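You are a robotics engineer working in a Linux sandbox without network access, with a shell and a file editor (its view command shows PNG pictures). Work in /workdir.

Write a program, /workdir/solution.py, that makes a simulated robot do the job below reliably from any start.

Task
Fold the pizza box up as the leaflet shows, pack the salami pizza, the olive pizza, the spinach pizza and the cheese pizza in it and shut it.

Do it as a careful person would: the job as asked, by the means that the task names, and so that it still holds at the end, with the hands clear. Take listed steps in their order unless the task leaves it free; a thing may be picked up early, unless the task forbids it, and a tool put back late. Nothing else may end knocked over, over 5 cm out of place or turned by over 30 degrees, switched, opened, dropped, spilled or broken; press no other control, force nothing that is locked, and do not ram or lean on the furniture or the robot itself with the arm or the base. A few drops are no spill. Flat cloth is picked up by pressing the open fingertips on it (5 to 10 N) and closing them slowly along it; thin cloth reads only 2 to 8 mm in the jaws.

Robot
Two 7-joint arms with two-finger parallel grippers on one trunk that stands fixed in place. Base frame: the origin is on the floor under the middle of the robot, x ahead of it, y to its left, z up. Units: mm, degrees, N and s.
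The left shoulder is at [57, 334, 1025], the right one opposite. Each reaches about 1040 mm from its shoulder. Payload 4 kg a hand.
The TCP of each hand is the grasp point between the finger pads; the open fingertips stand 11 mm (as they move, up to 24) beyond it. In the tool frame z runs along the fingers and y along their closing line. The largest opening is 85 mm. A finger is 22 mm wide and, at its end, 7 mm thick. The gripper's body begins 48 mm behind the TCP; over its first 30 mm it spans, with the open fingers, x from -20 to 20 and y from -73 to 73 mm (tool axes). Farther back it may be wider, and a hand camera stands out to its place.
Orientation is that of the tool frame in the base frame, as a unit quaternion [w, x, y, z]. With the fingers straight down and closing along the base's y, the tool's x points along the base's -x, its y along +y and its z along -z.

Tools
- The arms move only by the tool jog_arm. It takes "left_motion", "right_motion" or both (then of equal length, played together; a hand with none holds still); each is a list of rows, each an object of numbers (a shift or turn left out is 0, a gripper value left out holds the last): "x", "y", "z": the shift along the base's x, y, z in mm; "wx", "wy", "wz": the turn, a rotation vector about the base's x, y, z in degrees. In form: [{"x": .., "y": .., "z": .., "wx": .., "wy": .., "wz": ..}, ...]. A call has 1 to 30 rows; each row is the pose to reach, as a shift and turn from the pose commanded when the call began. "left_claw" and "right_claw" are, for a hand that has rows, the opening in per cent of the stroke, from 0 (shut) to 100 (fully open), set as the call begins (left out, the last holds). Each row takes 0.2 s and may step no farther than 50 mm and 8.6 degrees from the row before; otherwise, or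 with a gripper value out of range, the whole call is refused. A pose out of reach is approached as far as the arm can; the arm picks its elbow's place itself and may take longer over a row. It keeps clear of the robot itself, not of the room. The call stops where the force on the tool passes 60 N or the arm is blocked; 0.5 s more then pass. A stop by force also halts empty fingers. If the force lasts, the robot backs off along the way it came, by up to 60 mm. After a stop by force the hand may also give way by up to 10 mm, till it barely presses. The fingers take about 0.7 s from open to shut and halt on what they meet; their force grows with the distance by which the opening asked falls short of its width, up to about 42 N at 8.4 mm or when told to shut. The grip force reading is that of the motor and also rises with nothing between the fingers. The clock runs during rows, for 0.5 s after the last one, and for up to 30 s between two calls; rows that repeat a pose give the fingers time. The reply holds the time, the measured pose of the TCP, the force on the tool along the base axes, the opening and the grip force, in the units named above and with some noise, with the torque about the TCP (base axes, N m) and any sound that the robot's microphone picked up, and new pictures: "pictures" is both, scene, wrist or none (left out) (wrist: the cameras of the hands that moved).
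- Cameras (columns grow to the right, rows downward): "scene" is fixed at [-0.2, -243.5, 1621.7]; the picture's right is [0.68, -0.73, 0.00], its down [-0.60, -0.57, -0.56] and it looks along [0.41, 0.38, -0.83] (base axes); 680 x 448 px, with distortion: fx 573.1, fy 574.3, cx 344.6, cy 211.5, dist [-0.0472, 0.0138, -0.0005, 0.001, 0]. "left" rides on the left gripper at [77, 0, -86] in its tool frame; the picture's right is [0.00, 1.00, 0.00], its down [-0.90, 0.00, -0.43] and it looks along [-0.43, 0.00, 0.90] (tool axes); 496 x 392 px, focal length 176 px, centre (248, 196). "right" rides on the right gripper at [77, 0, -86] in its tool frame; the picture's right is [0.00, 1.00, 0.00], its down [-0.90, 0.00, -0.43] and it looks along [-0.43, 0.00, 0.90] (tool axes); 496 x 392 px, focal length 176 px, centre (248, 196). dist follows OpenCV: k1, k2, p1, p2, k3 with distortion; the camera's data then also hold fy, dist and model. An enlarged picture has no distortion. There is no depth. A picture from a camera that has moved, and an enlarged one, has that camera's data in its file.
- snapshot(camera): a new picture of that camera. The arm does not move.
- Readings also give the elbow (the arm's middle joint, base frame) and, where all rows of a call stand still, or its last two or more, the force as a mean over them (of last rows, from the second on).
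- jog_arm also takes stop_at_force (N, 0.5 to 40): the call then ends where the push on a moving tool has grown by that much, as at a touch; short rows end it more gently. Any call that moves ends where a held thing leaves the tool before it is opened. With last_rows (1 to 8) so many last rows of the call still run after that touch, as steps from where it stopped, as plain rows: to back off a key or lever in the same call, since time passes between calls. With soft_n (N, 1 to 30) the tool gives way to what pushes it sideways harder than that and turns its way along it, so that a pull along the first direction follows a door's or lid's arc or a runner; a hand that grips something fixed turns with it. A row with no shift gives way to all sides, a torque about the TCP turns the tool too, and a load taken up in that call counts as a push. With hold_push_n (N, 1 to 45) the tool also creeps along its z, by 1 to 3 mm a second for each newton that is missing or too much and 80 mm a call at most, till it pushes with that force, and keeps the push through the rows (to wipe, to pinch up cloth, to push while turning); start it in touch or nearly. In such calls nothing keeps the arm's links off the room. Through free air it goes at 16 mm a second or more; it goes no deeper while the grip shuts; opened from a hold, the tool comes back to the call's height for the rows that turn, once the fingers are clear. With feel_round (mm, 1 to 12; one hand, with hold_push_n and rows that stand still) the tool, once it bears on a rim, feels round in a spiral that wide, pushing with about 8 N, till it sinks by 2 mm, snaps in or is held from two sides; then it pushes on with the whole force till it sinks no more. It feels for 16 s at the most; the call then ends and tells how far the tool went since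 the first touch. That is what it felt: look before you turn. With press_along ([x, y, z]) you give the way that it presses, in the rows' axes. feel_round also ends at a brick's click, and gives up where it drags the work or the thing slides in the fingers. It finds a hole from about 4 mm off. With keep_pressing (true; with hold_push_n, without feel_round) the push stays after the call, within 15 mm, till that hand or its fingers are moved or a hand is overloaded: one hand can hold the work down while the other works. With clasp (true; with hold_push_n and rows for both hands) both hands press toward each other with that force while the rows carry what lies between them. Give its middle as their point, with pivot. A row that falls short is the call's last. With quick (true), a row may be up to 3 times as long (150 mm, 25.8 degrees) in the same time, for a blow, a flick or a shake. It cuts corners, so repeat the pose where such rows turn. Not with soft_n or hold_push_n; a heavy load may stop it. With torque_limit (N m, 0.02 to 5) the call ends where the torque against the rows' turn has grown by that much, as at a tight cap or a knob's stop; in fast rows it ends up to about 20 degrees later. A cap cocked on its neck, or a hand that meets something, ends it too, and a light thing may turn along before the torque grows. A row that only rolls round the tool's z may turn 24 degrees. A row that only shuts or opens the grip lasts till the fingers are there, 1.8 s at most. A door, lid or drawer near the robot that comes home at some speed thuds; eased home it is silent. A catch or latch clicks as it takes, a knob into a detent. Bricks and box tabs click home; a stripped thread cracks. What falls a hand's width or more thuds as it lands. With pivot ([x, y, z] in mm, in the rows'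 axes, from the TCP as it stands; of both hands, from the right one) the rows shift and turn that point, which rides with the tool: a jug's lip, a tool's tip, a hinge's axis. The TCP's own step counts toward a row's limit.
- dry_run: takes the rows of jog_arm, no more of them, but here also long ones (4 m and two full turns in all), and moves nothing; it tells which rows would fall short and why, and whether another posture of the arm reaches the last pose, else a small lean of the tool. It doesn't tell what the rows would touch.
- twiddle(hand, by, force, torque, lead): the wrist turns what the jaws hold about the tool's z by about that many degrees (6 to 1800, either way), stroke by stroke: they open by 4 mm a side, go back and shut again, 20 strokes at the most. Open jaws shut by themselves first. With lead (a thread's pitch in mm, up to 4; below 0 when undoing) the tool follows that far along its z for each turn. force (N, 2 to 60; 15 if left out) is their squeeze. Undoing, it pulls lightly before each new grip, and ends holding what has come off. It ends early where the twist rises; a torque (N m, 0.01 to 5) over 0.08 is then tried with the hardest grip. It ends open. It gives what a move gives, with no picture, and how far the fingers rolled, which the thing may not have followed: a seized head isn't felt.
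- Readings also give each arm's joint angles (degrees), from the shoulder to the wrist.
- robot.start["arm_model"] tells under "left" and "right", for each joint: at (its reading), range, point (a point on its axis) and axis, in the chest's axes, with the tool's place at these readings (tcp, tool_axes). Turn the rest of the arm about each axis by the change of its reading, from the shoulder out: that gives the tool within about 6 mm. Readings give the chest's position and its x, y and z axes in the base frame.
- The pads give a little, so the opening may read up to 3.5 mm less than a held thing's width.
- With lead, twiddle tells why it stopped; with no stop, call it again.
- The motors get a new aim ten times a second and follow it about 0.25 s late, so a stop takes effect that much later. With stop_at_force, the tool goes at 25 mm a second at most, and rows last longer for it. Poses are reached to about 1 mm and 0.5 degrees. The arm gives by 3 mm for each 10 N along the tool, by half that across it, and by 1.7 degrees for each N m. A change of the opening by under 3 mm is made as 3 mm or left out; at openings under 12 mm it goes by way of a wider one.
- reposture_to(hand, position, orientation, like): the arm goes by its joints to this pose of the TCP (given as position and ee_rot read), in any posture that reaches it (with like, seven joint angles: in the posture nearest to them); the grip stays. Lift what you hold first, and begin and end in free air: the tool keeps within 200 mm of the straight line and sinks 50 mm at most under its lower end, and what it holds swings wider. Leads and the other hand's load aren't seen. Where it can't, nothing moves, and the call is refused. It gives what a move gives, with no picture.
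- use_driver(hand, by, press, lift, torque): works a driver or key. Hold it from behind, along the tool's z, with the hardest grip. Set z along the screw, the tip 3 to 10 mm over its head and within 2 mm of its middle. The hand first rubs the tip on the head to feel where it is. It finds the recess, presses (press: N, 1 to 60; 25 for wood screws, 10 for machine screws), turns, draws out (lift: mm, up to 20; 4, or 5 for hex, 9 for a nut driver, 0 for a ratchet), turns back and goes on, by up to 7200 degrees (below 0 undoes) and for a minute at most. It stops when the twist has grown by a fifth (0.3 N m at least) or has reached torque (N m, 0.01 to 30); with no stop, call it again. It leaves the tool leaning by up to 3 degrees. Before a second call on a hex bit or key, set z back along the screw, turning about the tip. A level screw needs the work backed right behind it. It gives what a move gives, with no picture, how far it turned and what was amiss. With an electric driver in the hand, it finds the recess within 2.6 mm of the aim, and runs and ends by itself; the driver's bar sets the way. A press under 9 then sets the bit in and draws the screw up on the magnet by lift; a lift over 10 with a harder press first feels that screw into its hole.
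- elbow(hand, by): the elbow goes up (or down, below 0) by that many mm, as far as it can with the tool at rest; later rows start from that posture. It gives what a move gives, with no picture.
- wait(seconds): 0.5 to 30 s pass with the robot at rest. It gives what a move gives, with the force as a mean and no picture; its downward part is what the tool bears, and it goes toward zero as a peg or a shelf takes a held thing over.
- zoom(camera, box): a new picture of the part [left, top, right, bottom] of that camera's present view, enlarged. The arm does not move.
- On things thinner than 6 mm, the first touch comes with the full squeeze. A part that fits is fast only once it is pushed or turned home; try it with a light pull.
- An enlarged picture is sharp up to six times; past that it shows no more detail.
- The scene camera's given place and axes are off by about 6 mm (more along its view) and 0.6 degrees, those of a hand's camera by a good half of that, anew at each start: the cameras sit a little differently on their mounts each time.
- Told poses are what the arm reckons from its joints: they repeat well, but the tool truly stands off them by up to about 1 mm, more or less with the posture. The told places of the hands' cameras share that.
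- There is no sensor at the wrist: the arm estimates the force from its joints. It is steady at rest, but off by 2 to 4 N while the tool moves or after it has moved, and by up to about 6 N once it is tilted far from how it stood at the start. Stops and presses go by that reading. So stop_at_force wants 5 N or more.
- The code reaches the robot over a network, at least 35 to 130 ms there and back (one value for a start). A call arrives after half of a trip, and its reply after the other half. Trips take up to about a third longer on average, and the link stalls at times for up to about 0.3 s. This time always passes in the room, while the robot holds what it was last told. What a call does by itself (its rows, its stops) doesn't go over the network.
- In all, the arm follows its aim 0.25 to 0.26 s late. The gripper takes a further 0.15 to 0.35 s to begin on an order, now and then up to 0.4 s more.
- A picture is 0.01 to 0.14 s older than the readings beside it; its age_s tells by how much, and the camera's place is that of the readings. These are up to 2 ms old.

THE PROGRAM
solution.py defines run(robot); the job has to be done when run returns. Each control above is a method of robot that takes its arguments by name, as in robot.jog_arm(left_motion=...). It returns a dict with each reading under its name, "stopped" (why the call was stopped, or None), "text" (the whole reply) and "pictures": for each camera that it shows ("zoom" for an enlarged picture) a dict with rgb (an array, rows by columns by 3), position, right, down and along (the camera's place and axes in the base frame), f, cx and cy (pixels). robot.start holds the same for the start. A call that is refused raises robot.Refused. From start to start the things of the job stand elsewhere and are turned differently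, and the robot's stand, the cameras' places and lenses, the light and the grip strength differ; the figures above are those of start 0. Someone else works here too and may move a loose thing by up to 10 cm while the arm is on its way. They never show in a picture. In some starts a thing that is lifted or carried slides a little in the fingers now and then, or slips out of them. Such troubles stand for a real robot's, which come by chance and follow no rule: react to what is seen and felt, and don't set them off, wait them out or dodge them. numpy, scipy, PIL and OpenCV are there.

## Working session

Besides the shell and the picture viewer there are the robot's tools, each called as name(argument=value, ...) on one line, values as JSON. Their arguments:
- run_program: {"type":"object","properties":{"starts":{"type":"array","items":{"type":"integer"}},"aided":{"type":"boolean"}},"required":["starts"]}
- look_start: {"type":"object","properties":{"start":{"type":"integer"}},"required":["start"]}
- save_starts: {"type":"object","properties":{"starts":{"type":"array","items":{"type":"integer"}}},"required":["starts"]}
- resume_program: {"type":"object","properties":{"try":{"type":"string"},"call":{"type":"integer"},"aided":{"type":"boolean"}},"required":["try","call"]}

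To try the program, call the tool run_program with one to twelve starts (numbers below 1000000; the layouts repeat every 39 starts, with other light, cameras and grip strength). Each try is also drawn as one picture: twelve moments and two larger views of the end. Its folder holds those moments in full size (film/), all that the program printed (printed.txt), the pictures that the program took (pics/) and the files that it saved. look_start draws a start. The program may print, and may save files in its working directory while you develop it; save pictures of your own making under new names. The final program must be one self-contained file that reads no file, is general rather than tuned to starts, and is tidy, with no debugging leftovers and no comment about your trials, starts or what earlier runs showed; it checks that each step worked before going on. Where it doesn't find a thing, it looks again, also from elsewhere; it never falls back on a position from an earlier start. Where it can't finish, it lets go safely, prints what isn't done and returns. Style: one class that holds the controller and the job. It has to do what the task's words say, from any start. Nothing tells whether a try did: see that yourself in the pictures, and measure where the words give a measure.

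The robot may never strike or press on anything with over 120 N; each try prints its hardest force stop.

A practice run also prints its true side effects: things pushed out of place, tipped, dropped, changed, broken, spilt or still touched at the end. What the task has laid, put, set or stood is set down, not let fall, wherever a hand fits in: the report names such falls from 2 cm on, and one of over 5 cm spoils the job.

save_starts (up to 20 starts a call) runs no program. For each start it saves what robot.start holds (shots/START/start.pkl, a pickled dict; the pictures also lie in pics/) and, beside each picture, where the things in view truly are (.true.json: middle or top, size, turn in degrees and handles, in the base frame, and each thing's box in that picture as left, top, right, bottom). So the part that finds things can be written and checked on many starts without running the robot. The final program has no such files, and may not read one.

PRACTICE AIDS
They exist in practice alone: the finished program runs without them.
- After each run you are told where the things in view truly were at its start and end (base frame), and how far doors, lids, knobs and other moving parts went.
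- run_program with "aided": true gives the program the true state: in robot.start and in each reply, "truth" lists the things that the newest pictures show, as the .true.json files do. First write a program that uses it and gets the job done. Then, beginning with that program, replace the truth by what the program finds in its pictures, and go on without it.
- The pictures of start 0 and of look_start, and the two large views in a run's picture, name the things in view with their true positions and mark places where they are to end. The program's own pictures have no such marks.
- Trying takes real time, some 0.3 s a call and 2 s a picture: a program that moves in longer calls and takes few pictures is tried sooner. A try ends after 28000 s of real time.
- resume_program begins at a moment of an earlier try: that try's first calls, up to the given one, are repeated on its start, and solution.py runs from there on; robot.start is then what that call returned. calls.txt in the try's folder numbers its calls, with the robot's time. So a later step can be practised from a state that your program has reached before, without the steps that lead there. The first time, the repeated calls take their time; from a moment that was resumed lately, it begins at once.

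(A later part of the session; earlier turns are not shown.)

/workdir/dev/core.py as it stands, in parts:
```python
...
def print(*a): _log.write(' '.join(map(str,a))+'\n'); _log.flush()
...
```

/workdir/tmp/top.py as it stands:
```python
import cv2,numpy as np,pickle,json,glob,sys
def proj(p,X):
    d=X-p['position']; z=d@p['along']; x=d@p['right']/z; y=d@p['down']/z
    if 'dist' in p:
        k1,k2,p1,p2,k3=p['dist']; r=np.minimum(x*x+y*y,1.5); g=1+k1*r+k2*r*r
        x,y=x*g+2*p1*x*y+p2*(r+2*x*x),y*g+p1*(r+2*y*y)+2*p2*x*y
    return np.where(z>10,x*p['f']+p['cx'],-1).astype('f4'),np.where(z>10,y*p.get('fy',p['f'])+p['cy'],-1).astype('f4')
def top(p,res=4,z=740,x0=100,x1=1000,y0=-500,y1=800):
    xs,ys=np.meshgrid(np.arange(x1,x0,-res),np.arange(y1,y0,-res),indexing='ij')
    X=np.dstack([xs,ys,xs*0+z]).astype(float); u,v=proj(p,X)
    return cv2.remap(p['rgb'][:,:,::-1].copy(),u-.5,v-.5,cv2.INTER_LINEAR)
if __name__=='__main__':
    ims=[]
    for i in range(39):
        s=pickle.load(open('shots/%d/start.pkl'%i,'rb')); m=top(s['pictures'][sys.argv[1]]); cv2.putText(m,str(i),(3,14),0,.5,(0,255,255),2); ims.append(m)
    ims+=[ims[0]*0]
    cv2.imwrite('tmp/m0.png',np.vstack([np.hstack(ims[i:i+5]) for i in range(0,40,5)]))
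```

View /workdir/start0/pics/000_scene.png

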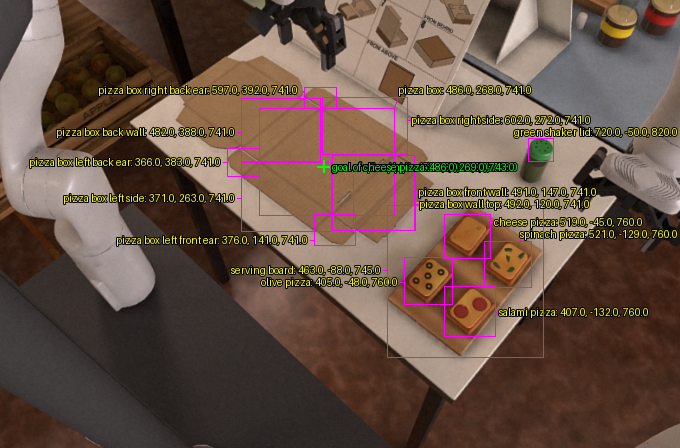

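View /workdir/start0/pics/000_left.png

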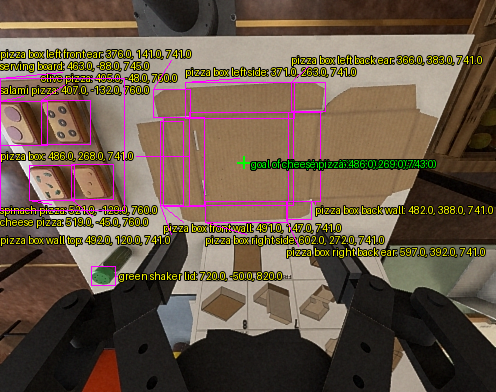

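```bash
cd /workdir && python3 tmp/geo.py >/dev/null && python3 tmp/top.py left && python3 -c "
import pickle
s=pickle.load(open('shots/0/start.pkl','rb'))
print(s.keys()); print({k:(v.keys()) for k,v in s['pictures'].items()}); print(s['arm_model'])
"
```

```text
dict_keys(['stopped', 'text', 'time_s', 'left_position', 'left_ee_rot', 'left_wrist_force', 'left_ft_torque', 'left_opening', 'left_grip_force', 'left_joint angles', 'left_elbow', 'right_position', 'right_ee_rot', 'right_wrist_force', 'right_ft_torque', 'right_opening', 'right_grip_force', 'right_joint angles', 'right_elbow', 'chest position', 'chest axes', 'pictures', 'arm_model'])
{'scene': dict_keys(['position', 'right', 'down', 'along', 'f', 'cx', 'cy', 'fy', 'dist', 'model', 'age_s', 'rgb']), 'right': dict_keys(['position', 'right', 'down', 'along', 'f', 'cx', 'cy', 'age_s', 'rgb']), 'left': dict_keys(['position', 'right', 'down', 'along', 'f', 'cx', 'cy', 'age_s', 'rgb'])}
{'left': {'at': [-34.32, 26.88, -61.79, 92.19, 24.28, 75.58, 148.93], 'range': [[-175.0, 175.0], [-126.0, 126.0], [-175.0, 175.0], [2.0, 145.0], [-175.0, 175.0], [-117.0, 117.0], [-175.0, 175.0]], 'point': [[60.0, 330.0, -128.4], [57.0, 334.4, 0.0], [131.9, 393.3, 187.6], [208.1, 441.6, 377.8], [378.6, 332.2, 328.8], [466.5, 279.1, 302.5], [466.6, 278.9, 135.1]], 'axis': [[0.0, 0.0, -1.0], [-0.5638, 0.8259, 0.0], [0.3734, 0.2549, 0.892], [0.3827, 0.8336, -0.3984], [0.8301, -0.4995, -0.2477], [0.5156, 0.8568, 0.0], [0.0013, -0.0007, -1.0]], 'slides': [False, False, False, False, False, False, False], 'tcp': [466.8, 278.8, -7.0], 'tool_axes': [[-1.0, -0.0006, -0.0013], [-0.0006, 1.0, -0.0007], [0.0013, -0.0007, -1.0]]}, 'right': {'at': [-18.77, 36.77, -53.28, 82.44, 29.72, 75.54, 143.6], 'range': [[-175.0, 175.0], [-126.0, 126.0], [-175.0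, 175.0], [2.0, 145.0], [-175.0, 175.0], [-117.0, 117.0], [-175.0, 175.0]], 'point': [[60.0, -330.0, -128.4], [58.3, -335.1, 0.0], [175.5, -381.7, 168.5], [292.0, -417.2, 340.1], [451.9, -292.6, 291.2], [534.4, -231.7, 264.8], [534.4, -231.6, 97.3]], 'axis': [[0.0, 0.0, 1.0], [0.3218, 0.9468, 0.0], [-0.5667, 0.1926, -0.8011], [-0.4155, 0.7727, 0.4798], [-0.7798, -0.5742, 0.2494], [-0.593, 0.8052, -0.0003], [-0.0004, 0.0001, 1.0]], 'slides': [False, False, False, False, False, False, False], 'tcp': [534.4, -231.6, -44.7], 'tool_axes': [[-1.0, 0.0006, -0.0004], [0.0006, 1.0, -0.0001], [0.0004, -0.0001, -1.0]]}}
```

View /workdir/tmp/b.png

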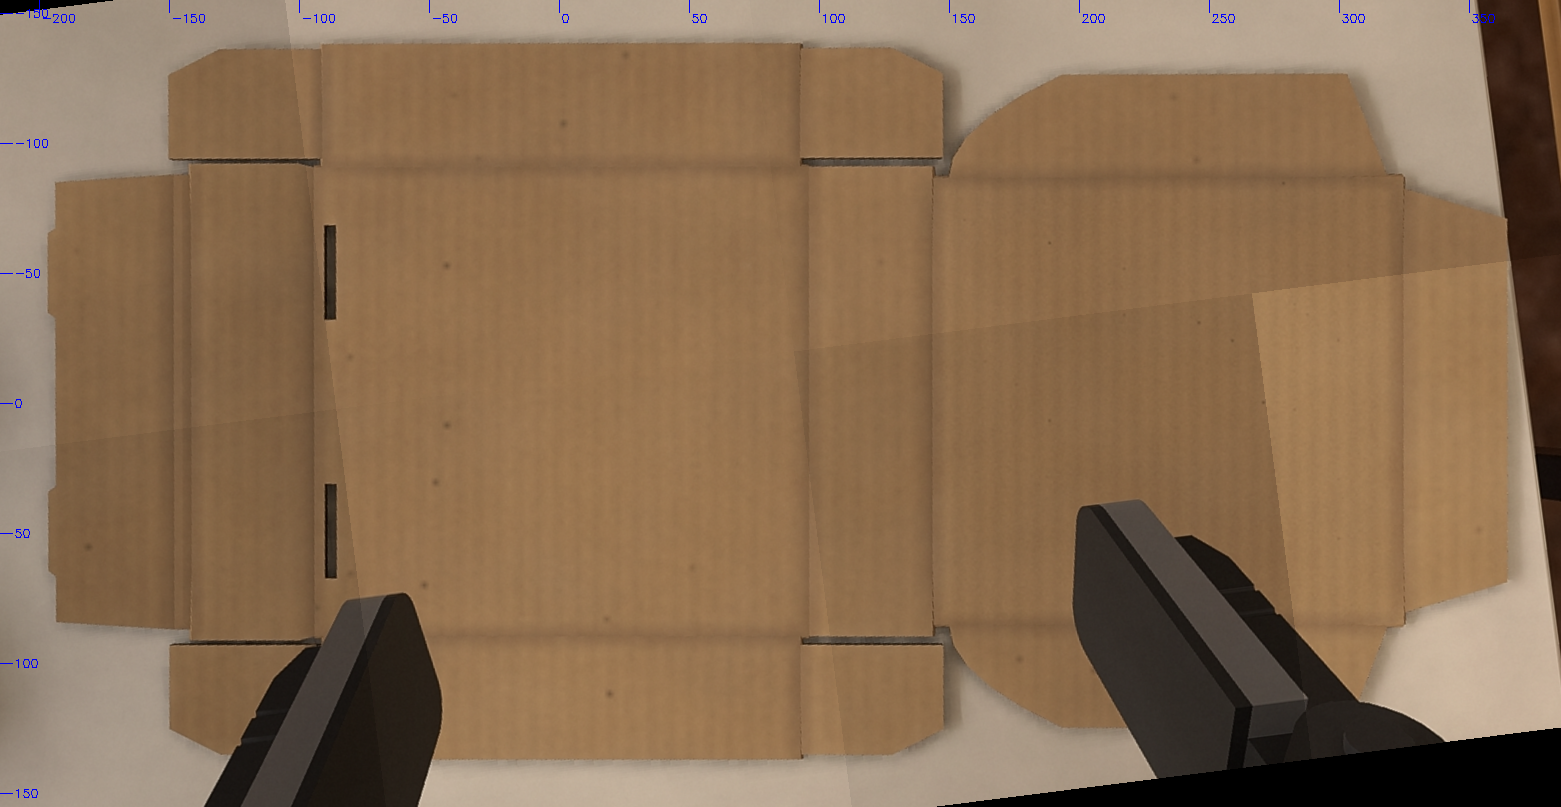

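View /workdir/tmp/m0.png

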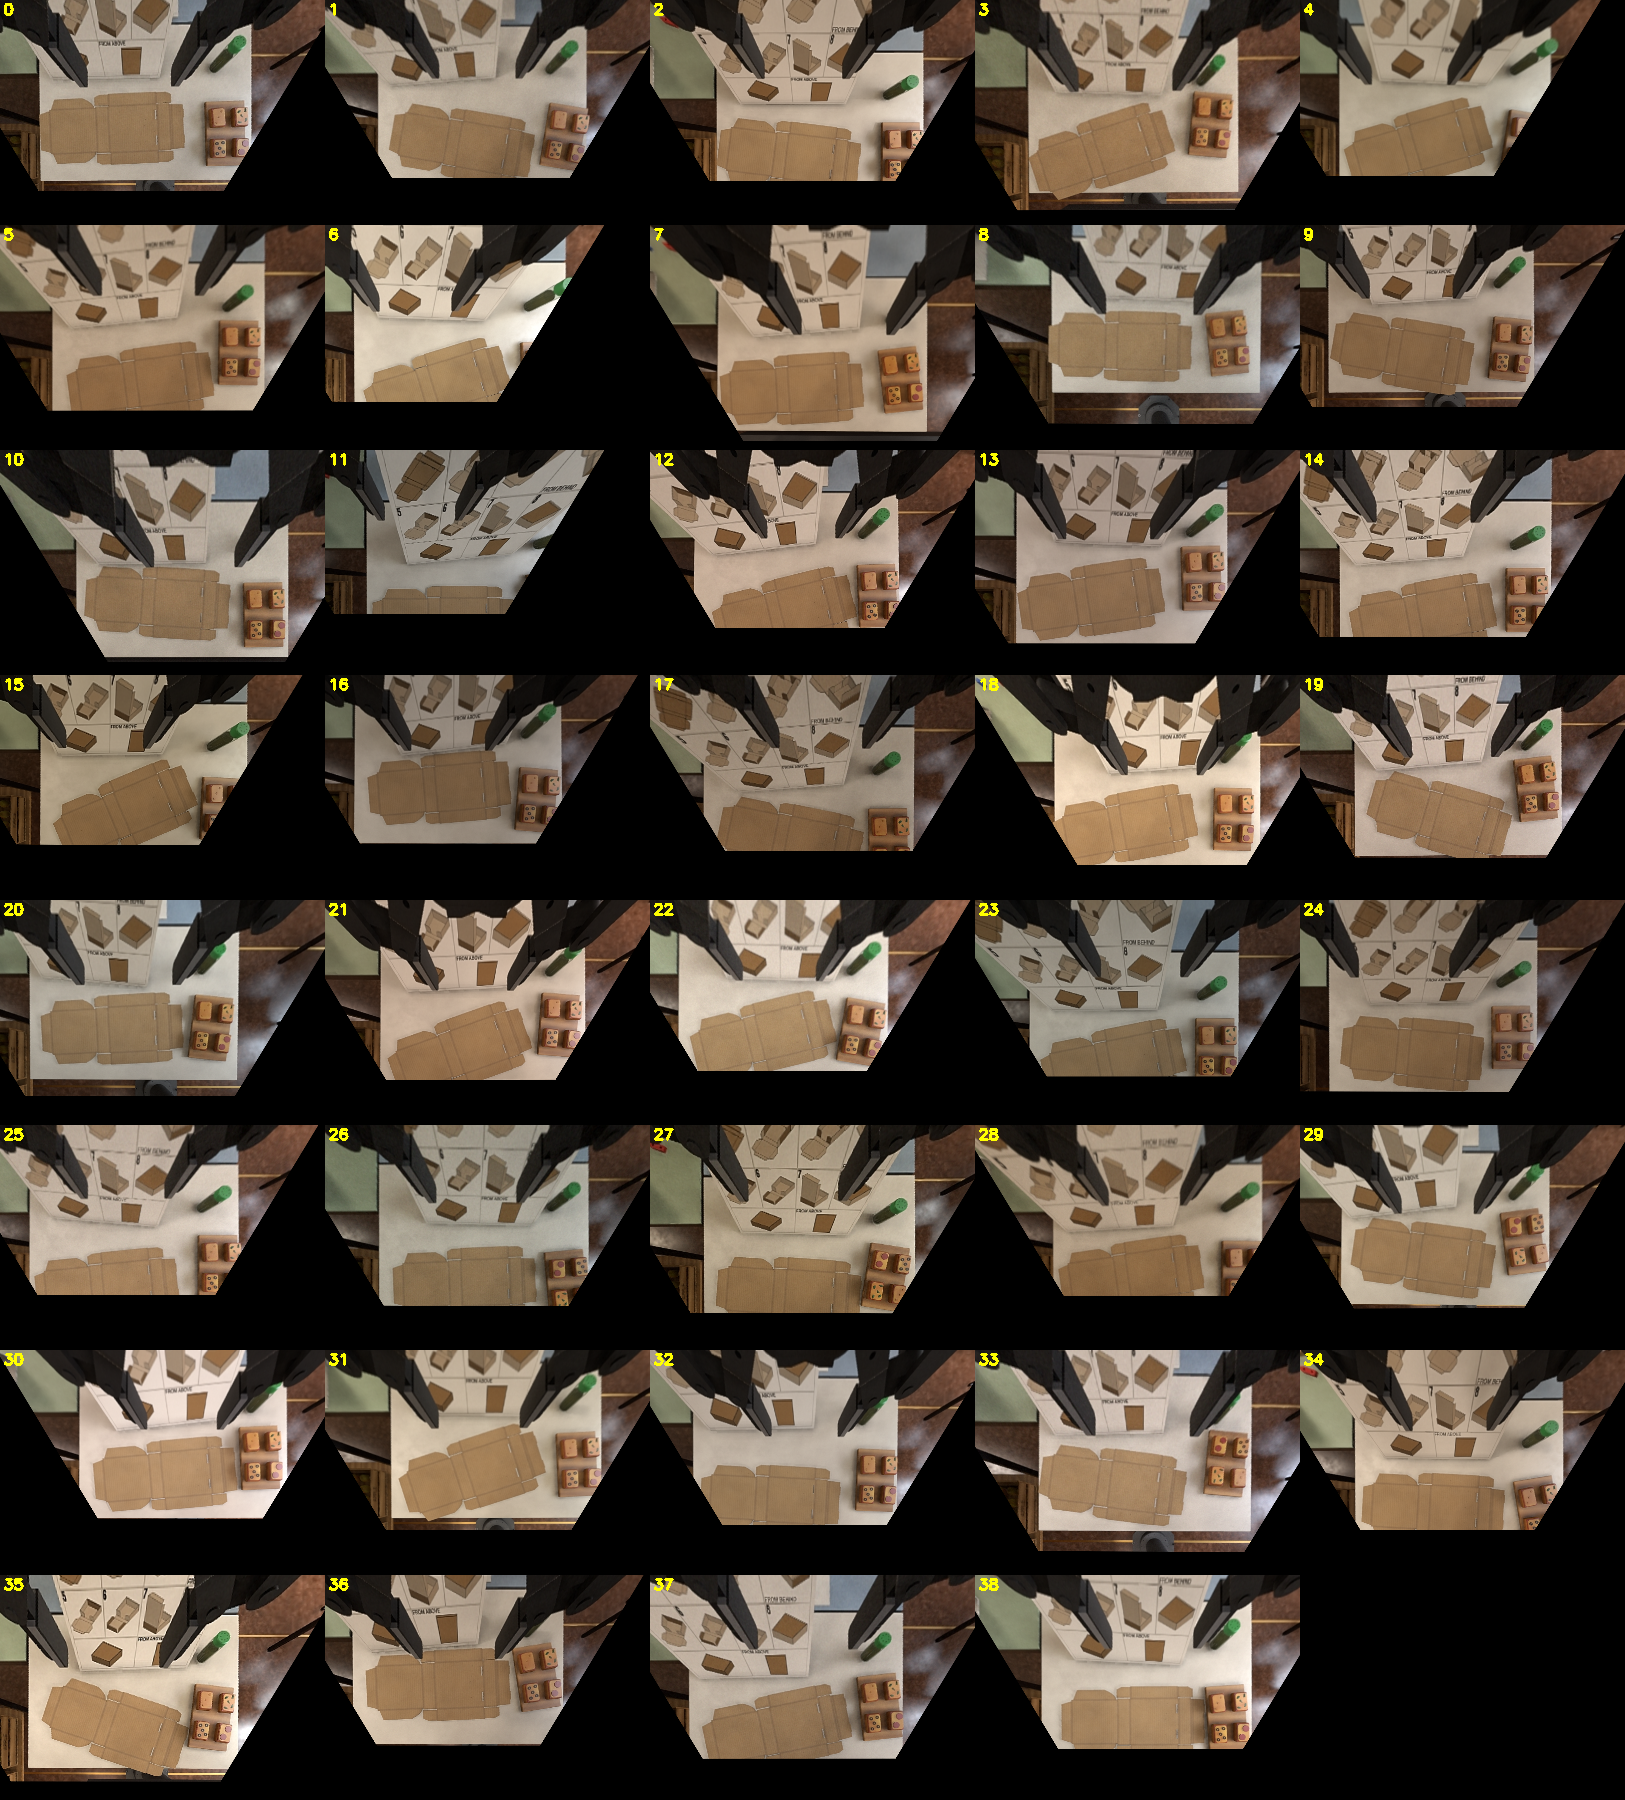

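```bash
cd /workdir && ls runs/026_start18 | head -40; for r in 026 028 029 030 035; do echo "== $r"; f=$(ls runs/${r}_start18/*.py 2>/dev/null | head -1); [ -n "$f" ] && sed -n '/^def run/,$p' $f; done; ls dev
```

```text
calls.txt
film
film.png
log.txt
pics
printed.txt
s01_roll.png
s02_roll.png
s03_roll.png
s04_roll.png
s05_end.png
s06_end.png
solution.py
== 026
def run(robot):
    s=Dev(robot); s.frame(); B=s.B
    s.go(left=[B(0,50,150,270,0,-30)],right=[B(-120,-60,120,-270,0,15)],lc=25,rc=70)
    hold(s,'left',8,25,270,0,-30,against=(-1,0))
    hg=lift(s,'right',(-91.5,-35),(-1,0),48.1,-270,(0,15))
    over(s,'right',hg,(-1,0),48.1,-270,(0,15),to=142,press=13,dwell=12)
    unhold(s,'left'); s.frame()
    s.go(left=[B(120,60,120,270,0,-15)],right=[B(0,-50,120,-270,0,30)],lc=70,rc=25)
    hold(s,'right',-8,-25,-270,0,30,against=(1,0))
    hg=lift(s,'left',(91.5,35),(1,0),48.1,270,(0,-15))
    over(s,'left',hg,(1,0),48.1,270,(0,-15),to=142,press=13,dwell=12)
    s.frame()
    ear(s,'left',1,1,270); ear(s,'left',-1,1,270)
    unhold(s,'right'); s.frame()
    s.go(left=[B(0,50,120,270,0,-30)],right=[B(0,-150,120,-270)],lc=25,rc=0)
    hold(s,'left',0,35,270,0,-30,against=(0,-1))
    ear(s,'right',1,-1,-270); ear(s,'right',-1,-1,-270)
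    front(s); roll(s)
== 028
def run(robot):
    s=Dev(robot,(270,-270)); s.frame(); B=s.B
    nudge(s,'right',-1,-270,(0,15)); s.R(B(0,-130,90,-270,0,15)); nudge(s,'right',1,-270,(0,15))
    front(s); roll(s)
== 029
def run(robot):
    s=Dev(robot,(270,0)); s.frame(); B=s.B; U=-45
    def W(t):
        s.r=robot.wait(seconds=t); s.calls+=1; print('wait',[l for l in s.r['text'].split('\n') if not l.startswith(('time_s','left_','right_','chest','truth'))]); s.truth(s.r)
    Q=lambda c,w:B(U,-96.6+c,w,0)
    s.R(Q(9,20),Q(9,14),Q(9,14),rc=26/.85,tag='lower')
    s.R(Q(7,8),Q(6,6),Q(6,6),tag='lower')
    s.R(Q(4,6),Q(4,6),Q(4,6),rc=14/.85,tag='close')
    unhold(s,'left',90)
    s.L(B(60,-40,90,270,-20,0),B(60,-92,80,270,-20,0),B(60,-92,62,270,-20,0),lc=0)
    s.push('left',25,(0,0,-1),rows=6,keep_pressing=True,tag='top')
    s.push('left',45,(0,0,-1),rows=10,keep_pressing=True,tag='top')
    W(5)
    s.R(Q(3.3,6),Q(3.3,6),Q(3.3,6),rc=0,tag='close')
    s.R(Q(3.3,6),Q(3.3,6),Q(3.3,6),rc=13/.85,tag='open')
    s.R(Q(3.3,16),Q(3.3,16),Q(3.3,16),tag='up')
    s.R(Q(3.3,16),Q(3.3,16),Q(3.3,16),rc=0,tag='close')
    s.push('right',40,(0,0,-1),rows=8,tag='drag')
    s.shot('roll'); s.shot('roll',cam='right')
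    q=s.cmd['right']; s.R(q,q,q,rc=40); s.rel('right',(0,0,80)); unhold(s,'left',150); s.shot('end'); s.shot('end',cam='right')
== 030
def run(robot):
    s=Dev(robot,(270,0)); s.frame(); B=s.B
    s.go(left=[B(100,100,160,270,0,-15),B(110,290,120,270,0,-15)],right=[B(-45,-60,150,-90,0,30),B(0,120,150,-90,0,30)])
    hold(s,'right',0,190,-90,0,30)
    hg=lift(s,'left',(87.4,265),(1,0),39.8,270,(0,-15)); s.frame()
    over(s,'left',(87.4,265),(1,0),39.8,270,(0,-15),to=148,press=13,dwell=12)
    s.L(B(60,340,100,180,0,0))
    hg=lift(s,'left',(0,328),(0,1),40,180,(0,0)); s.frame()
    over(s,'left',(0,328),(0,1),40,180,(0,0),to=148,press=13,dwell=12)
    unhold(s,'right'); s.frame()
    s.shot('a',at=(0,200,20))
    s.go(left=[B(0,290,120,270,0,-30)],right=[B(-110,200,120,-90,0,20)])
    hold(s,'left',0,280,270,0,-30)
    hg=lift(s,'right',(-87.4,215),(-1,0),39.8,-90,(0,20)); s.frame()
    over(s,'right',(-87.4,215),(-1,0),39.8,-90,(0,20),to=148,press=13,dwell=12)
    unhold(s,'left',150); s.frame()
    s.shot('b',at=(0,200,20)); s.shot('b',cam='right'); s.shot('b',cam='left')
== 035
def run(robot):
    s=Dev(robot,(180,-90)); s.frame(); B=s.B
    over(s,'left',(0,328),(0,1),40,180,(0,0),to=118)
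    unhold(s,'right'); s.frame()
    s.go(left=[B(0,290,120,270,0,-30)],right=[B(-110,200,120,-90,0,20)])
    hold(s,'left',0,280,270,0,-30)
    hg=lift(s,'right',(-87.4,215),(-1,0),39.8,-90,(0,20)); s.frame()
    over(s,'right',(-87.4,215),(-1,0),39.8,-90,(0,20),to=148,press=13,dwell=8)
    ear2(s,'right',-1,1,-90,10,frm=50,dwell=2)
    ear2(s,'right',1,1,-90,10,frm=50,dwell=2)
    unhold(s,'left',150); s.frame()
    s.go(left=[B(84,300,120,270,0,-30)],right=[B(0,-40,120,-90,0,35)])
    hold(s,'right',0,-40,-90,0,35,n=25)
    s.frame()
    G=lambda b,d=16:B(85,*lidpt(b,0,125,d),270,0,b-35)
    s.L(G(0,70),G(0),lc=40)
    s.L(G(0),G(0),G(0),lc=0,tag='pinch')
    s.L(*[G(b) for b in (10,20,30,40,52)],step=20,tag='raise')
    s.L(*[G(b) for b in (45,35,25,15,15)],step=20,tag='back')
    s.L(G(15),G(15),G(15),lc=40); s.L(G(15,80))
    P=swing(s)
    s.L(B(0,370,150,270),B(0,355,30,270),lc=0)
    s.L(*[P(x) for x in range(15,100,6)],step=25,tag='up'); W(s,15); look(s)
    s.L(*[P(x) for x in range(90,39,-10)],B(0,330,260,270),step=25,tag='back'); look(s)
    unhold(s,'right',120); look(s); s.frame()
    s.R(B(0,-200,140,-45))
    for n,u,v,g in (('salami',36,39.5,50),('olive',-36,39.5,49),('spinach',36,-36.5,47.5),('cheese',-36,-36.5,45)):
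        pizza(s,'right',n,u,v,g)
    s.R(B(0,-200,140,-45)); s.shot('packed',at=(0,0,60),rad=220)
    print([(n,s.inB(np.r_[t['centre'],t['yaw'],0,0])) for n,t in s.T.items() if n.endswith(' pizza')])
core.py
e1.py
e2.py
last.sh
ops.py
sheet.py
```

```bash
cd /workdir && cat runs/026_start18/log.txt | cut -c1-220 | head -110
```

```text
      T: box [409.0, 117.0, 741.0] yaw 10.0 tilt 0
frame [408.9 117. ] 10.22
#1 5s  L [ 15.   -0.3 180.  152.1   0.3 -17.5] F[ 1.6 -0.7 -0.8] o21.1 R [ -76.6 -181.   163.5 -173.8   -0.2    9.3] F[-0.3  2.4 -1.3] o59.2 
#2 9s  L [ -0.5  49.6 150.6 270.2   0.  -30. ] F[ 2.4 -1.3  0. ] o21.1 R [-120.2  -60.2  119.6 -270.1   -0.    15.1] F[-0.6  2.7 -0.5] o59.2 
#3 10s  L [  7.9  15.1   9.9 269.9  -0.2 -30. ] F[ 1.4 -0.1 -0.8] o21.1 
#4 12s hold L [  7.7  14.9   7.8 269.8   0.4 -31.1] F[ 0.3  4.4 42.4] o20.8 
#5 14s  R [-114.8  -23.2   80.  -270.     4.1   15.2] F[-0.3  1.  -1.7] o59.2 
#6 15s  R [-114.9  -23.5    2.6 -270.     3.9   15.1] F[ 1.7  3.8 -2.4] o59.2 
#7 17s table R [-114.7  -23.1   -0.  -270.     3.9   15.2] F[-0.5  3.6 -3.1] o59.2 stopped in row 8 (right hand): touch
#8 20s edge R [-102.9  -24.3   -1.2 -269.7    2.5   14.9] F[-11.6   0.7   0. ] o60.8 
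      T: box [414.0, 119.0, 741.0] yaw 11.0 tilt 0 Lfront_ear=0.1 front_wall=0.1 Rback_ear=0.1 Lback_ear=0.1
#9 23s lift R [ -84.7  -24.1   35.6 -269.7    2.7   14.9] F[-9.4  0.3  2.1] o60.8 
      T: box [414.0, 118.0, 741.0] yaw 11.0 tilt 0 Lside=50.1
#10 24s off True d0=-6.5 R [-110.4  -23.5   36.1 -270.     4.1   15.2] F[ 2.   1.  -2.2] o59.2 
      T: Lside=21.1
#11 26s  R [-154.8  -34.3   44.4 -270.2    0.1   14.9] F[ 1.1 -0.9 -3.1] o0.0 
#12 29s over R [ -67.4  -34.9   27.1 -270.    -0.7   14.8] F[-6.1  1.2  0.8] o0.0 
      T: Lside=135.7 Lfront_ear=-2.1 front_wall=0.0 Lback_ear=-2.0
#13 31s press R [ -63.3  -34.5   22.8 -270.     0.    14.8] F[-3.8  0.1 11.6] o0.0 
      T: Lside=142.9 Lfront_ear=-18.0 Lback_ear=-18.0
      T: Lside=144.9 Lfront_ear=-24.7 Lback_ear=-24.7
#15 45s off R [-125.5  -35.3   68.2 -270.2    0.    14.8] F[ 1.4  2.7 -1.9] o0.0 
      T: box [415.0, 118.0, 741.0] yaw 11.0 tilt 0 Lside=86.3 Lfront_ear=-10.1 Lback_ear=-10.1
#16 46s  L [  4.9  15.1  20.2 270.2   0.3 -30.1] F[ 1.8 -0.2 -1. ] o19.2 stopped in row 2 (left hand): the held thing left the tool; the commanded pose is now the measured one
      T: box [412.0, 119.0, 742.0] yaw 11.0 tilt 0
#17 47s  L [  4.7  15.2 110.5 270.2   0.2 -30.1] F[ 1.3 -0.  -1.7] o19.2 
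frame [412.4 119. ] 11.19
#18 50s  L [119.6  59.9 120.4 269.8  -0.2 -14.8] F[ 1.7 -0.1 -0.2] o59.2 R [   0.6  -50.   112.8 -269.8   -0.2   29.8] F[ 4.7  4.  -3.4] o20.8 
#19 52s  R [  -7.2  -14.7    7.6 -269.9    0.1   30.2] F[1.2 0.8 6.4] o19.2 
      T: box [413.0, 120.0, 741.0] yaw 11.0 tilt 0
#20 54s hold R [  -6.7  -14.5    7.2 -269.7   -0.5   30.6] F[-7.  -4.5 41.8] o20.8 
#21 56s  L [115.4  24.   79.  270.   -4.1 -14.8] F[ 0.7 -0.4 -0.1] o59.2 
#22 57s  L [114.8  23.9   3.8 269.9  -4.2 -14.9] F[1.7 0.1 0.3] o59.2 
      T: box [414.0, 120.0, 741.0] yaw 11.0 tilt 0
#23 60s table L [116.4  23.8  -0.1 269.9  -3.4 -14.9] F[ 0.5 -1.1  0.6] o59.2 stopped in row 9 (left hand): touch
#24 62s edge L [109.2  24.7   1.5 269.9  -2.6 -15. ] F[16.5 -1.3 -1.2] o60.8 
      T: box [413.0, 120.0, 741.0] yaw 11.0 tilt 0 Rside=2.7
#25 65s lift L [ 89.3  25.   38.1 270.   -2.8 -14.8] F[9.  0.4 3.2] o60.4 
      T: Rside=52.6
#26 67s off True d0=-0.1 L [115.8  23.2  35.1 270.   -4.  -14.9] F[ 0.9 -0.8  0. ] o59.2 
      T: Rside=22.8
#27 68s  L [160.2  35.   45.3 269.9   0.1 -14.9] F[ 0.7  0.1 -0.6] o0.0 
#28 71s over L [ 72.6  35.5  29.5 270.    0.7 -15. ] F[ 8.6 -0.4  1.2] o0.0 
      T: Rside=135.4 Rback_ear=-1.6 Rfront_ear=-1.6
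#29 73s press L [ 70.3  34.8  25.6 269.9   0.5 -15.1] F[ 2.6  2.7 11. ] o0.0 
      T: Rside=141.0 Rback_ear=-13.3 Rfront_ear=-13.3
      T: box [414.0, 121.0, 741.0] yaw 11.0 tilt 0 Rside=141.9 Rback_ear=-16.3 Rfront_ear=-16.3
#31 87s off L [128.4  35.7  69.7 270.   -0.5 -15. ] F[ 1.4  0.7 -1. ] o0.0 
      T: Rside=84.5 Rback_ear=-3.5 Rfront_ear=-3.6
frame [413.8 120.8] 11.37
#32 92s ear L [ 56.3  67.8  18.3 270.1  -0.7  -0.1] F[0.1 1.  0.4] o0.0 
      T: Rback_ear=142.6 Rside=81.5
#33 94s off L [ 36.8  78.1  79.3 270.1  -0.4  -0.2] F[ 0.3  0.9 -0.1] o0.0 
      T: Rback_ear=76.4 Rside=79.4
#34 100s ear L [-62.2  68.3  17.9 270.1  -0.7  -0. ] F[0.7 1.6 0.5] o0.0 
      T: Lback_ear=150.3 Lside=81.6 Rback_ear=76.2
#35 101s off L [-42.2  78.1  78.6 270.1  -0.7  -0. ] F[0.3 0.9 0.2] o0.0 
      T: Lback_ear=81.1 Lside=79.8
#36 102s  R [  -6.9  -16.7   15.  -270.2    0.1   30. ] F[ 1.6  3.7 -3.3] o19.2 
      T: box [414.0, 120.0, 742.0] yaw 11.0 tilt 0 Lback_ear=80.7
#37 104s  R [  -8.2  -16.9  111.  -270.1    0.1   29.9] F[ 2.2  2.6 -4.3] o19.2 
frame [414.4 120. ] 11.19
#38 105s  L [ -2.3  50.5 113.4 269.7  -0.5 -29.8] F[ 2.5 -1.  -0.9] o20.8 R [   0.3 -149.8  121.  -270.1   -0.1   -0.1] F[-1.3  1.8 -2.4] o0.0 
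#39 108s  L [ -2.6  25.1   8.1 269.8  -0.2 -30.1] F[ 1.3  0.6 12.2] o19.2 
      T: box [415.0, 120.0, 741.0] yaw 11.0 tilt 0
#40 109s hold L [ -2.5  25.1   7.8 269.8   0.1 -30.3] F[ 0.3  7.  41.7] o19.9 
#41 116s ear R [  59.5  -68.2   24.2 -270.1   -0.1   -0.2] F[-0.3  1.6 -3.2] o0.0 
      T: Rfront_ear=144.8 Rside=80.0
#42 117s off R [  39.   -78.6   85.5 -270.1   -0.    -0.2] F[-0.2  3.3 -0.8] o0.0 
      T: Rfront_ear=79.3 Rside=78.7
#43 122s ear R [ -59.4  -68.2   24.7 -270.1   -0.1   -0.2] F[-1.7  1.9  0.2] o0.0 
      T: Lfront_ear=146.0 Lside=81.5 Rfront_ear=79.1
#44 123s off R [ -39.1  -78.8   86.2 -270.2   -0.    -0.2] F[-0.8  1.9 -1.2] o0.0 
      T: Lfront_ear=78.5 Lside=79.8
#45 128s  R [ -15.1 -152.5  125.5 -105.     0.4    0.1] F[-3.1  1.8 -0.9] o0.0 
      T: Lfront_ear=78.3
#46 132s  R [  -0.2 -200.1  150.4    0.1   -0.1    0.2] F[-1.3  1.9 -1.3] o0.0 
#47 133s  R [  -0.3 -172.6   76.2   -0.     0.     3.8] F[ 0.2  2.  -1.9] o60.0 
#48 134s  R [  -0.3 -172.     0.5    0.1    0.     4. ] F[ 1.1  1.5 -0.7] o60.0 
      T: box [415.0, 119.0, 741.0] yaw 11.0 tilt 0
#49 136s table R [  -0.5 -172.8   -3.1    0.1    0.     4. ] F[-0.5  1.3 -1.3] o60.0 stopped in row 8 (right hand): touch
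#50 139s edge R [   1.1 -167.1   -4.    -0.4   -0.1    2.5] F[ -2.3 -14.8  -0.6] o61.9 
#51 142s lift R [   1.  -128.6   44.    -0.     0.1    3.4] F[ 0.3 -1.8  1.7] o60.8 
      T: box [415.0, 120.0, 741.0] yaw 11.0 tilt 0 inner_wall=67.0 wall_top=13.4
#52 143s off False d0=0.5 R [  -0.4 -173.    41.9    0.1    0.1    4.1] F[ 1.3 -0.4 -1.1] o60.0 
      T: inner_wall=31.1 wall_top=1.2
frame [414.8 119.6] 11.04
#53 145s  R [   0.6 -244.6   48.6   -0.    -0.    -0.2] F[-2.1  1.  -0.6] o42.0 
#54 147s up R [   0.2 -141.    69.9   -0.1   -0.    -0.3] F[ 0.3  1.3 -3.2] o42.0 
      T: inner_wall=58.4 wall_top=11.6 front_wall=53.6 Lside=79.6 Rfront_ear=79.3 Lfront_ear=80.0
#55 148s a-6 75 R [   0.8 -122.4   71.1   -0.1   -0.1    9.9] F[ 0.7  1.3 -1.1] o42.4 
      T: inner_wall=50.9 wall_top=9.4 front_wall=68.2 Rfront_ear=83.9 Lfront_ear=84.3 Rside=78.6
#56 149s a10 73 R [   0.6 -106.5   66.1   -0.1   -0.3   18. ] F[1.8 0.6 0.1] o42.0 
      T: inner_wall=50.8 wall_top=9.2 front_wall=80.0 Rfront_ear=87.1 Lfront_ear=87.2
#57 150s a22 68 R [  0.5 -92.4  59.   -0.   -0.   23.9] F[1.1 3.8 1.8] o42.4 
      T: inner_wall=52.1 front_wall=90.6 Rfront_ear=91.3 Lfront_ear=91.2
#58 150s a29 61 R [  0.5 -85.4  52.    0.   -0.2  25.8] F[1.5 3.5 0.5] o42.4 
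      T: wall_top=13.1 inner_wall=61.8 front_wall=91.7 Rfront_ear=96.9 Lfront_ear=97.6 Lside=79.5
#59 151s a32 54 R [  0.6 -82.3  45.2   0.   -0.2  26.1] F[0.5 2.7 4. ] o42.4 
      T: wall_top=15.3 inner_wall=71.7 front_wall=92.9 Rfront_ear=104.0 Lfront_ear=105.3 Rside=78.5
#60 shot 1 roll
#61 152s a33 46 R [  0.8 -79.1  44.2   0.1   0.   24.7] F[-1.2  3.  13.2] o43.6 
      T: box [415.0, 119.0, 741.0] yaw 11.0 tilt 0 inner_wall=73.8 front_wall=93.0 Rfront_ear=104.3 Lfront_ear=106.2 Lside=79.4 Rside=78.7
#62 154s a33 38 R [  0.7 -77.1  43.8   0.3   0.2  19.3] F[-2.   3.2 22.3] o44.4 
      T: wall_top=12.3 inner_wall=80.4 front_wall=92.6 Rfront_ear=103.3 Lfront_ear=103.9 Lside=79.6 Rside=79.5
#63 155s a32 30 R [  0.8 -76.5  41.5   0.2   0.2  11.3] F[-3.   7.7 27.5] o46.4 
      T: inner_wall=89.1 wall_top=7.4 front_wall=92.1 Rfront_ear=101.9 Lfront_ear=102.4 Lside=80.6 Rside=80.4
#64 157s a31 24 R [  0.9 -82.1  27.1   0.2  -0.1   3.4] F[-0.9  2.4  1.6] o41.5 stopped in row 1 (right hand): the held thing left the tool; the commanded pose is now the measured one
      T: inner_wall=122.6 wall_top=13.1 front_wall=89.7 Rfront_ear=89.6 Lfront_ear=89.6 Lside=85.3 Rside=85.3
#65 shot 2 roll
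```

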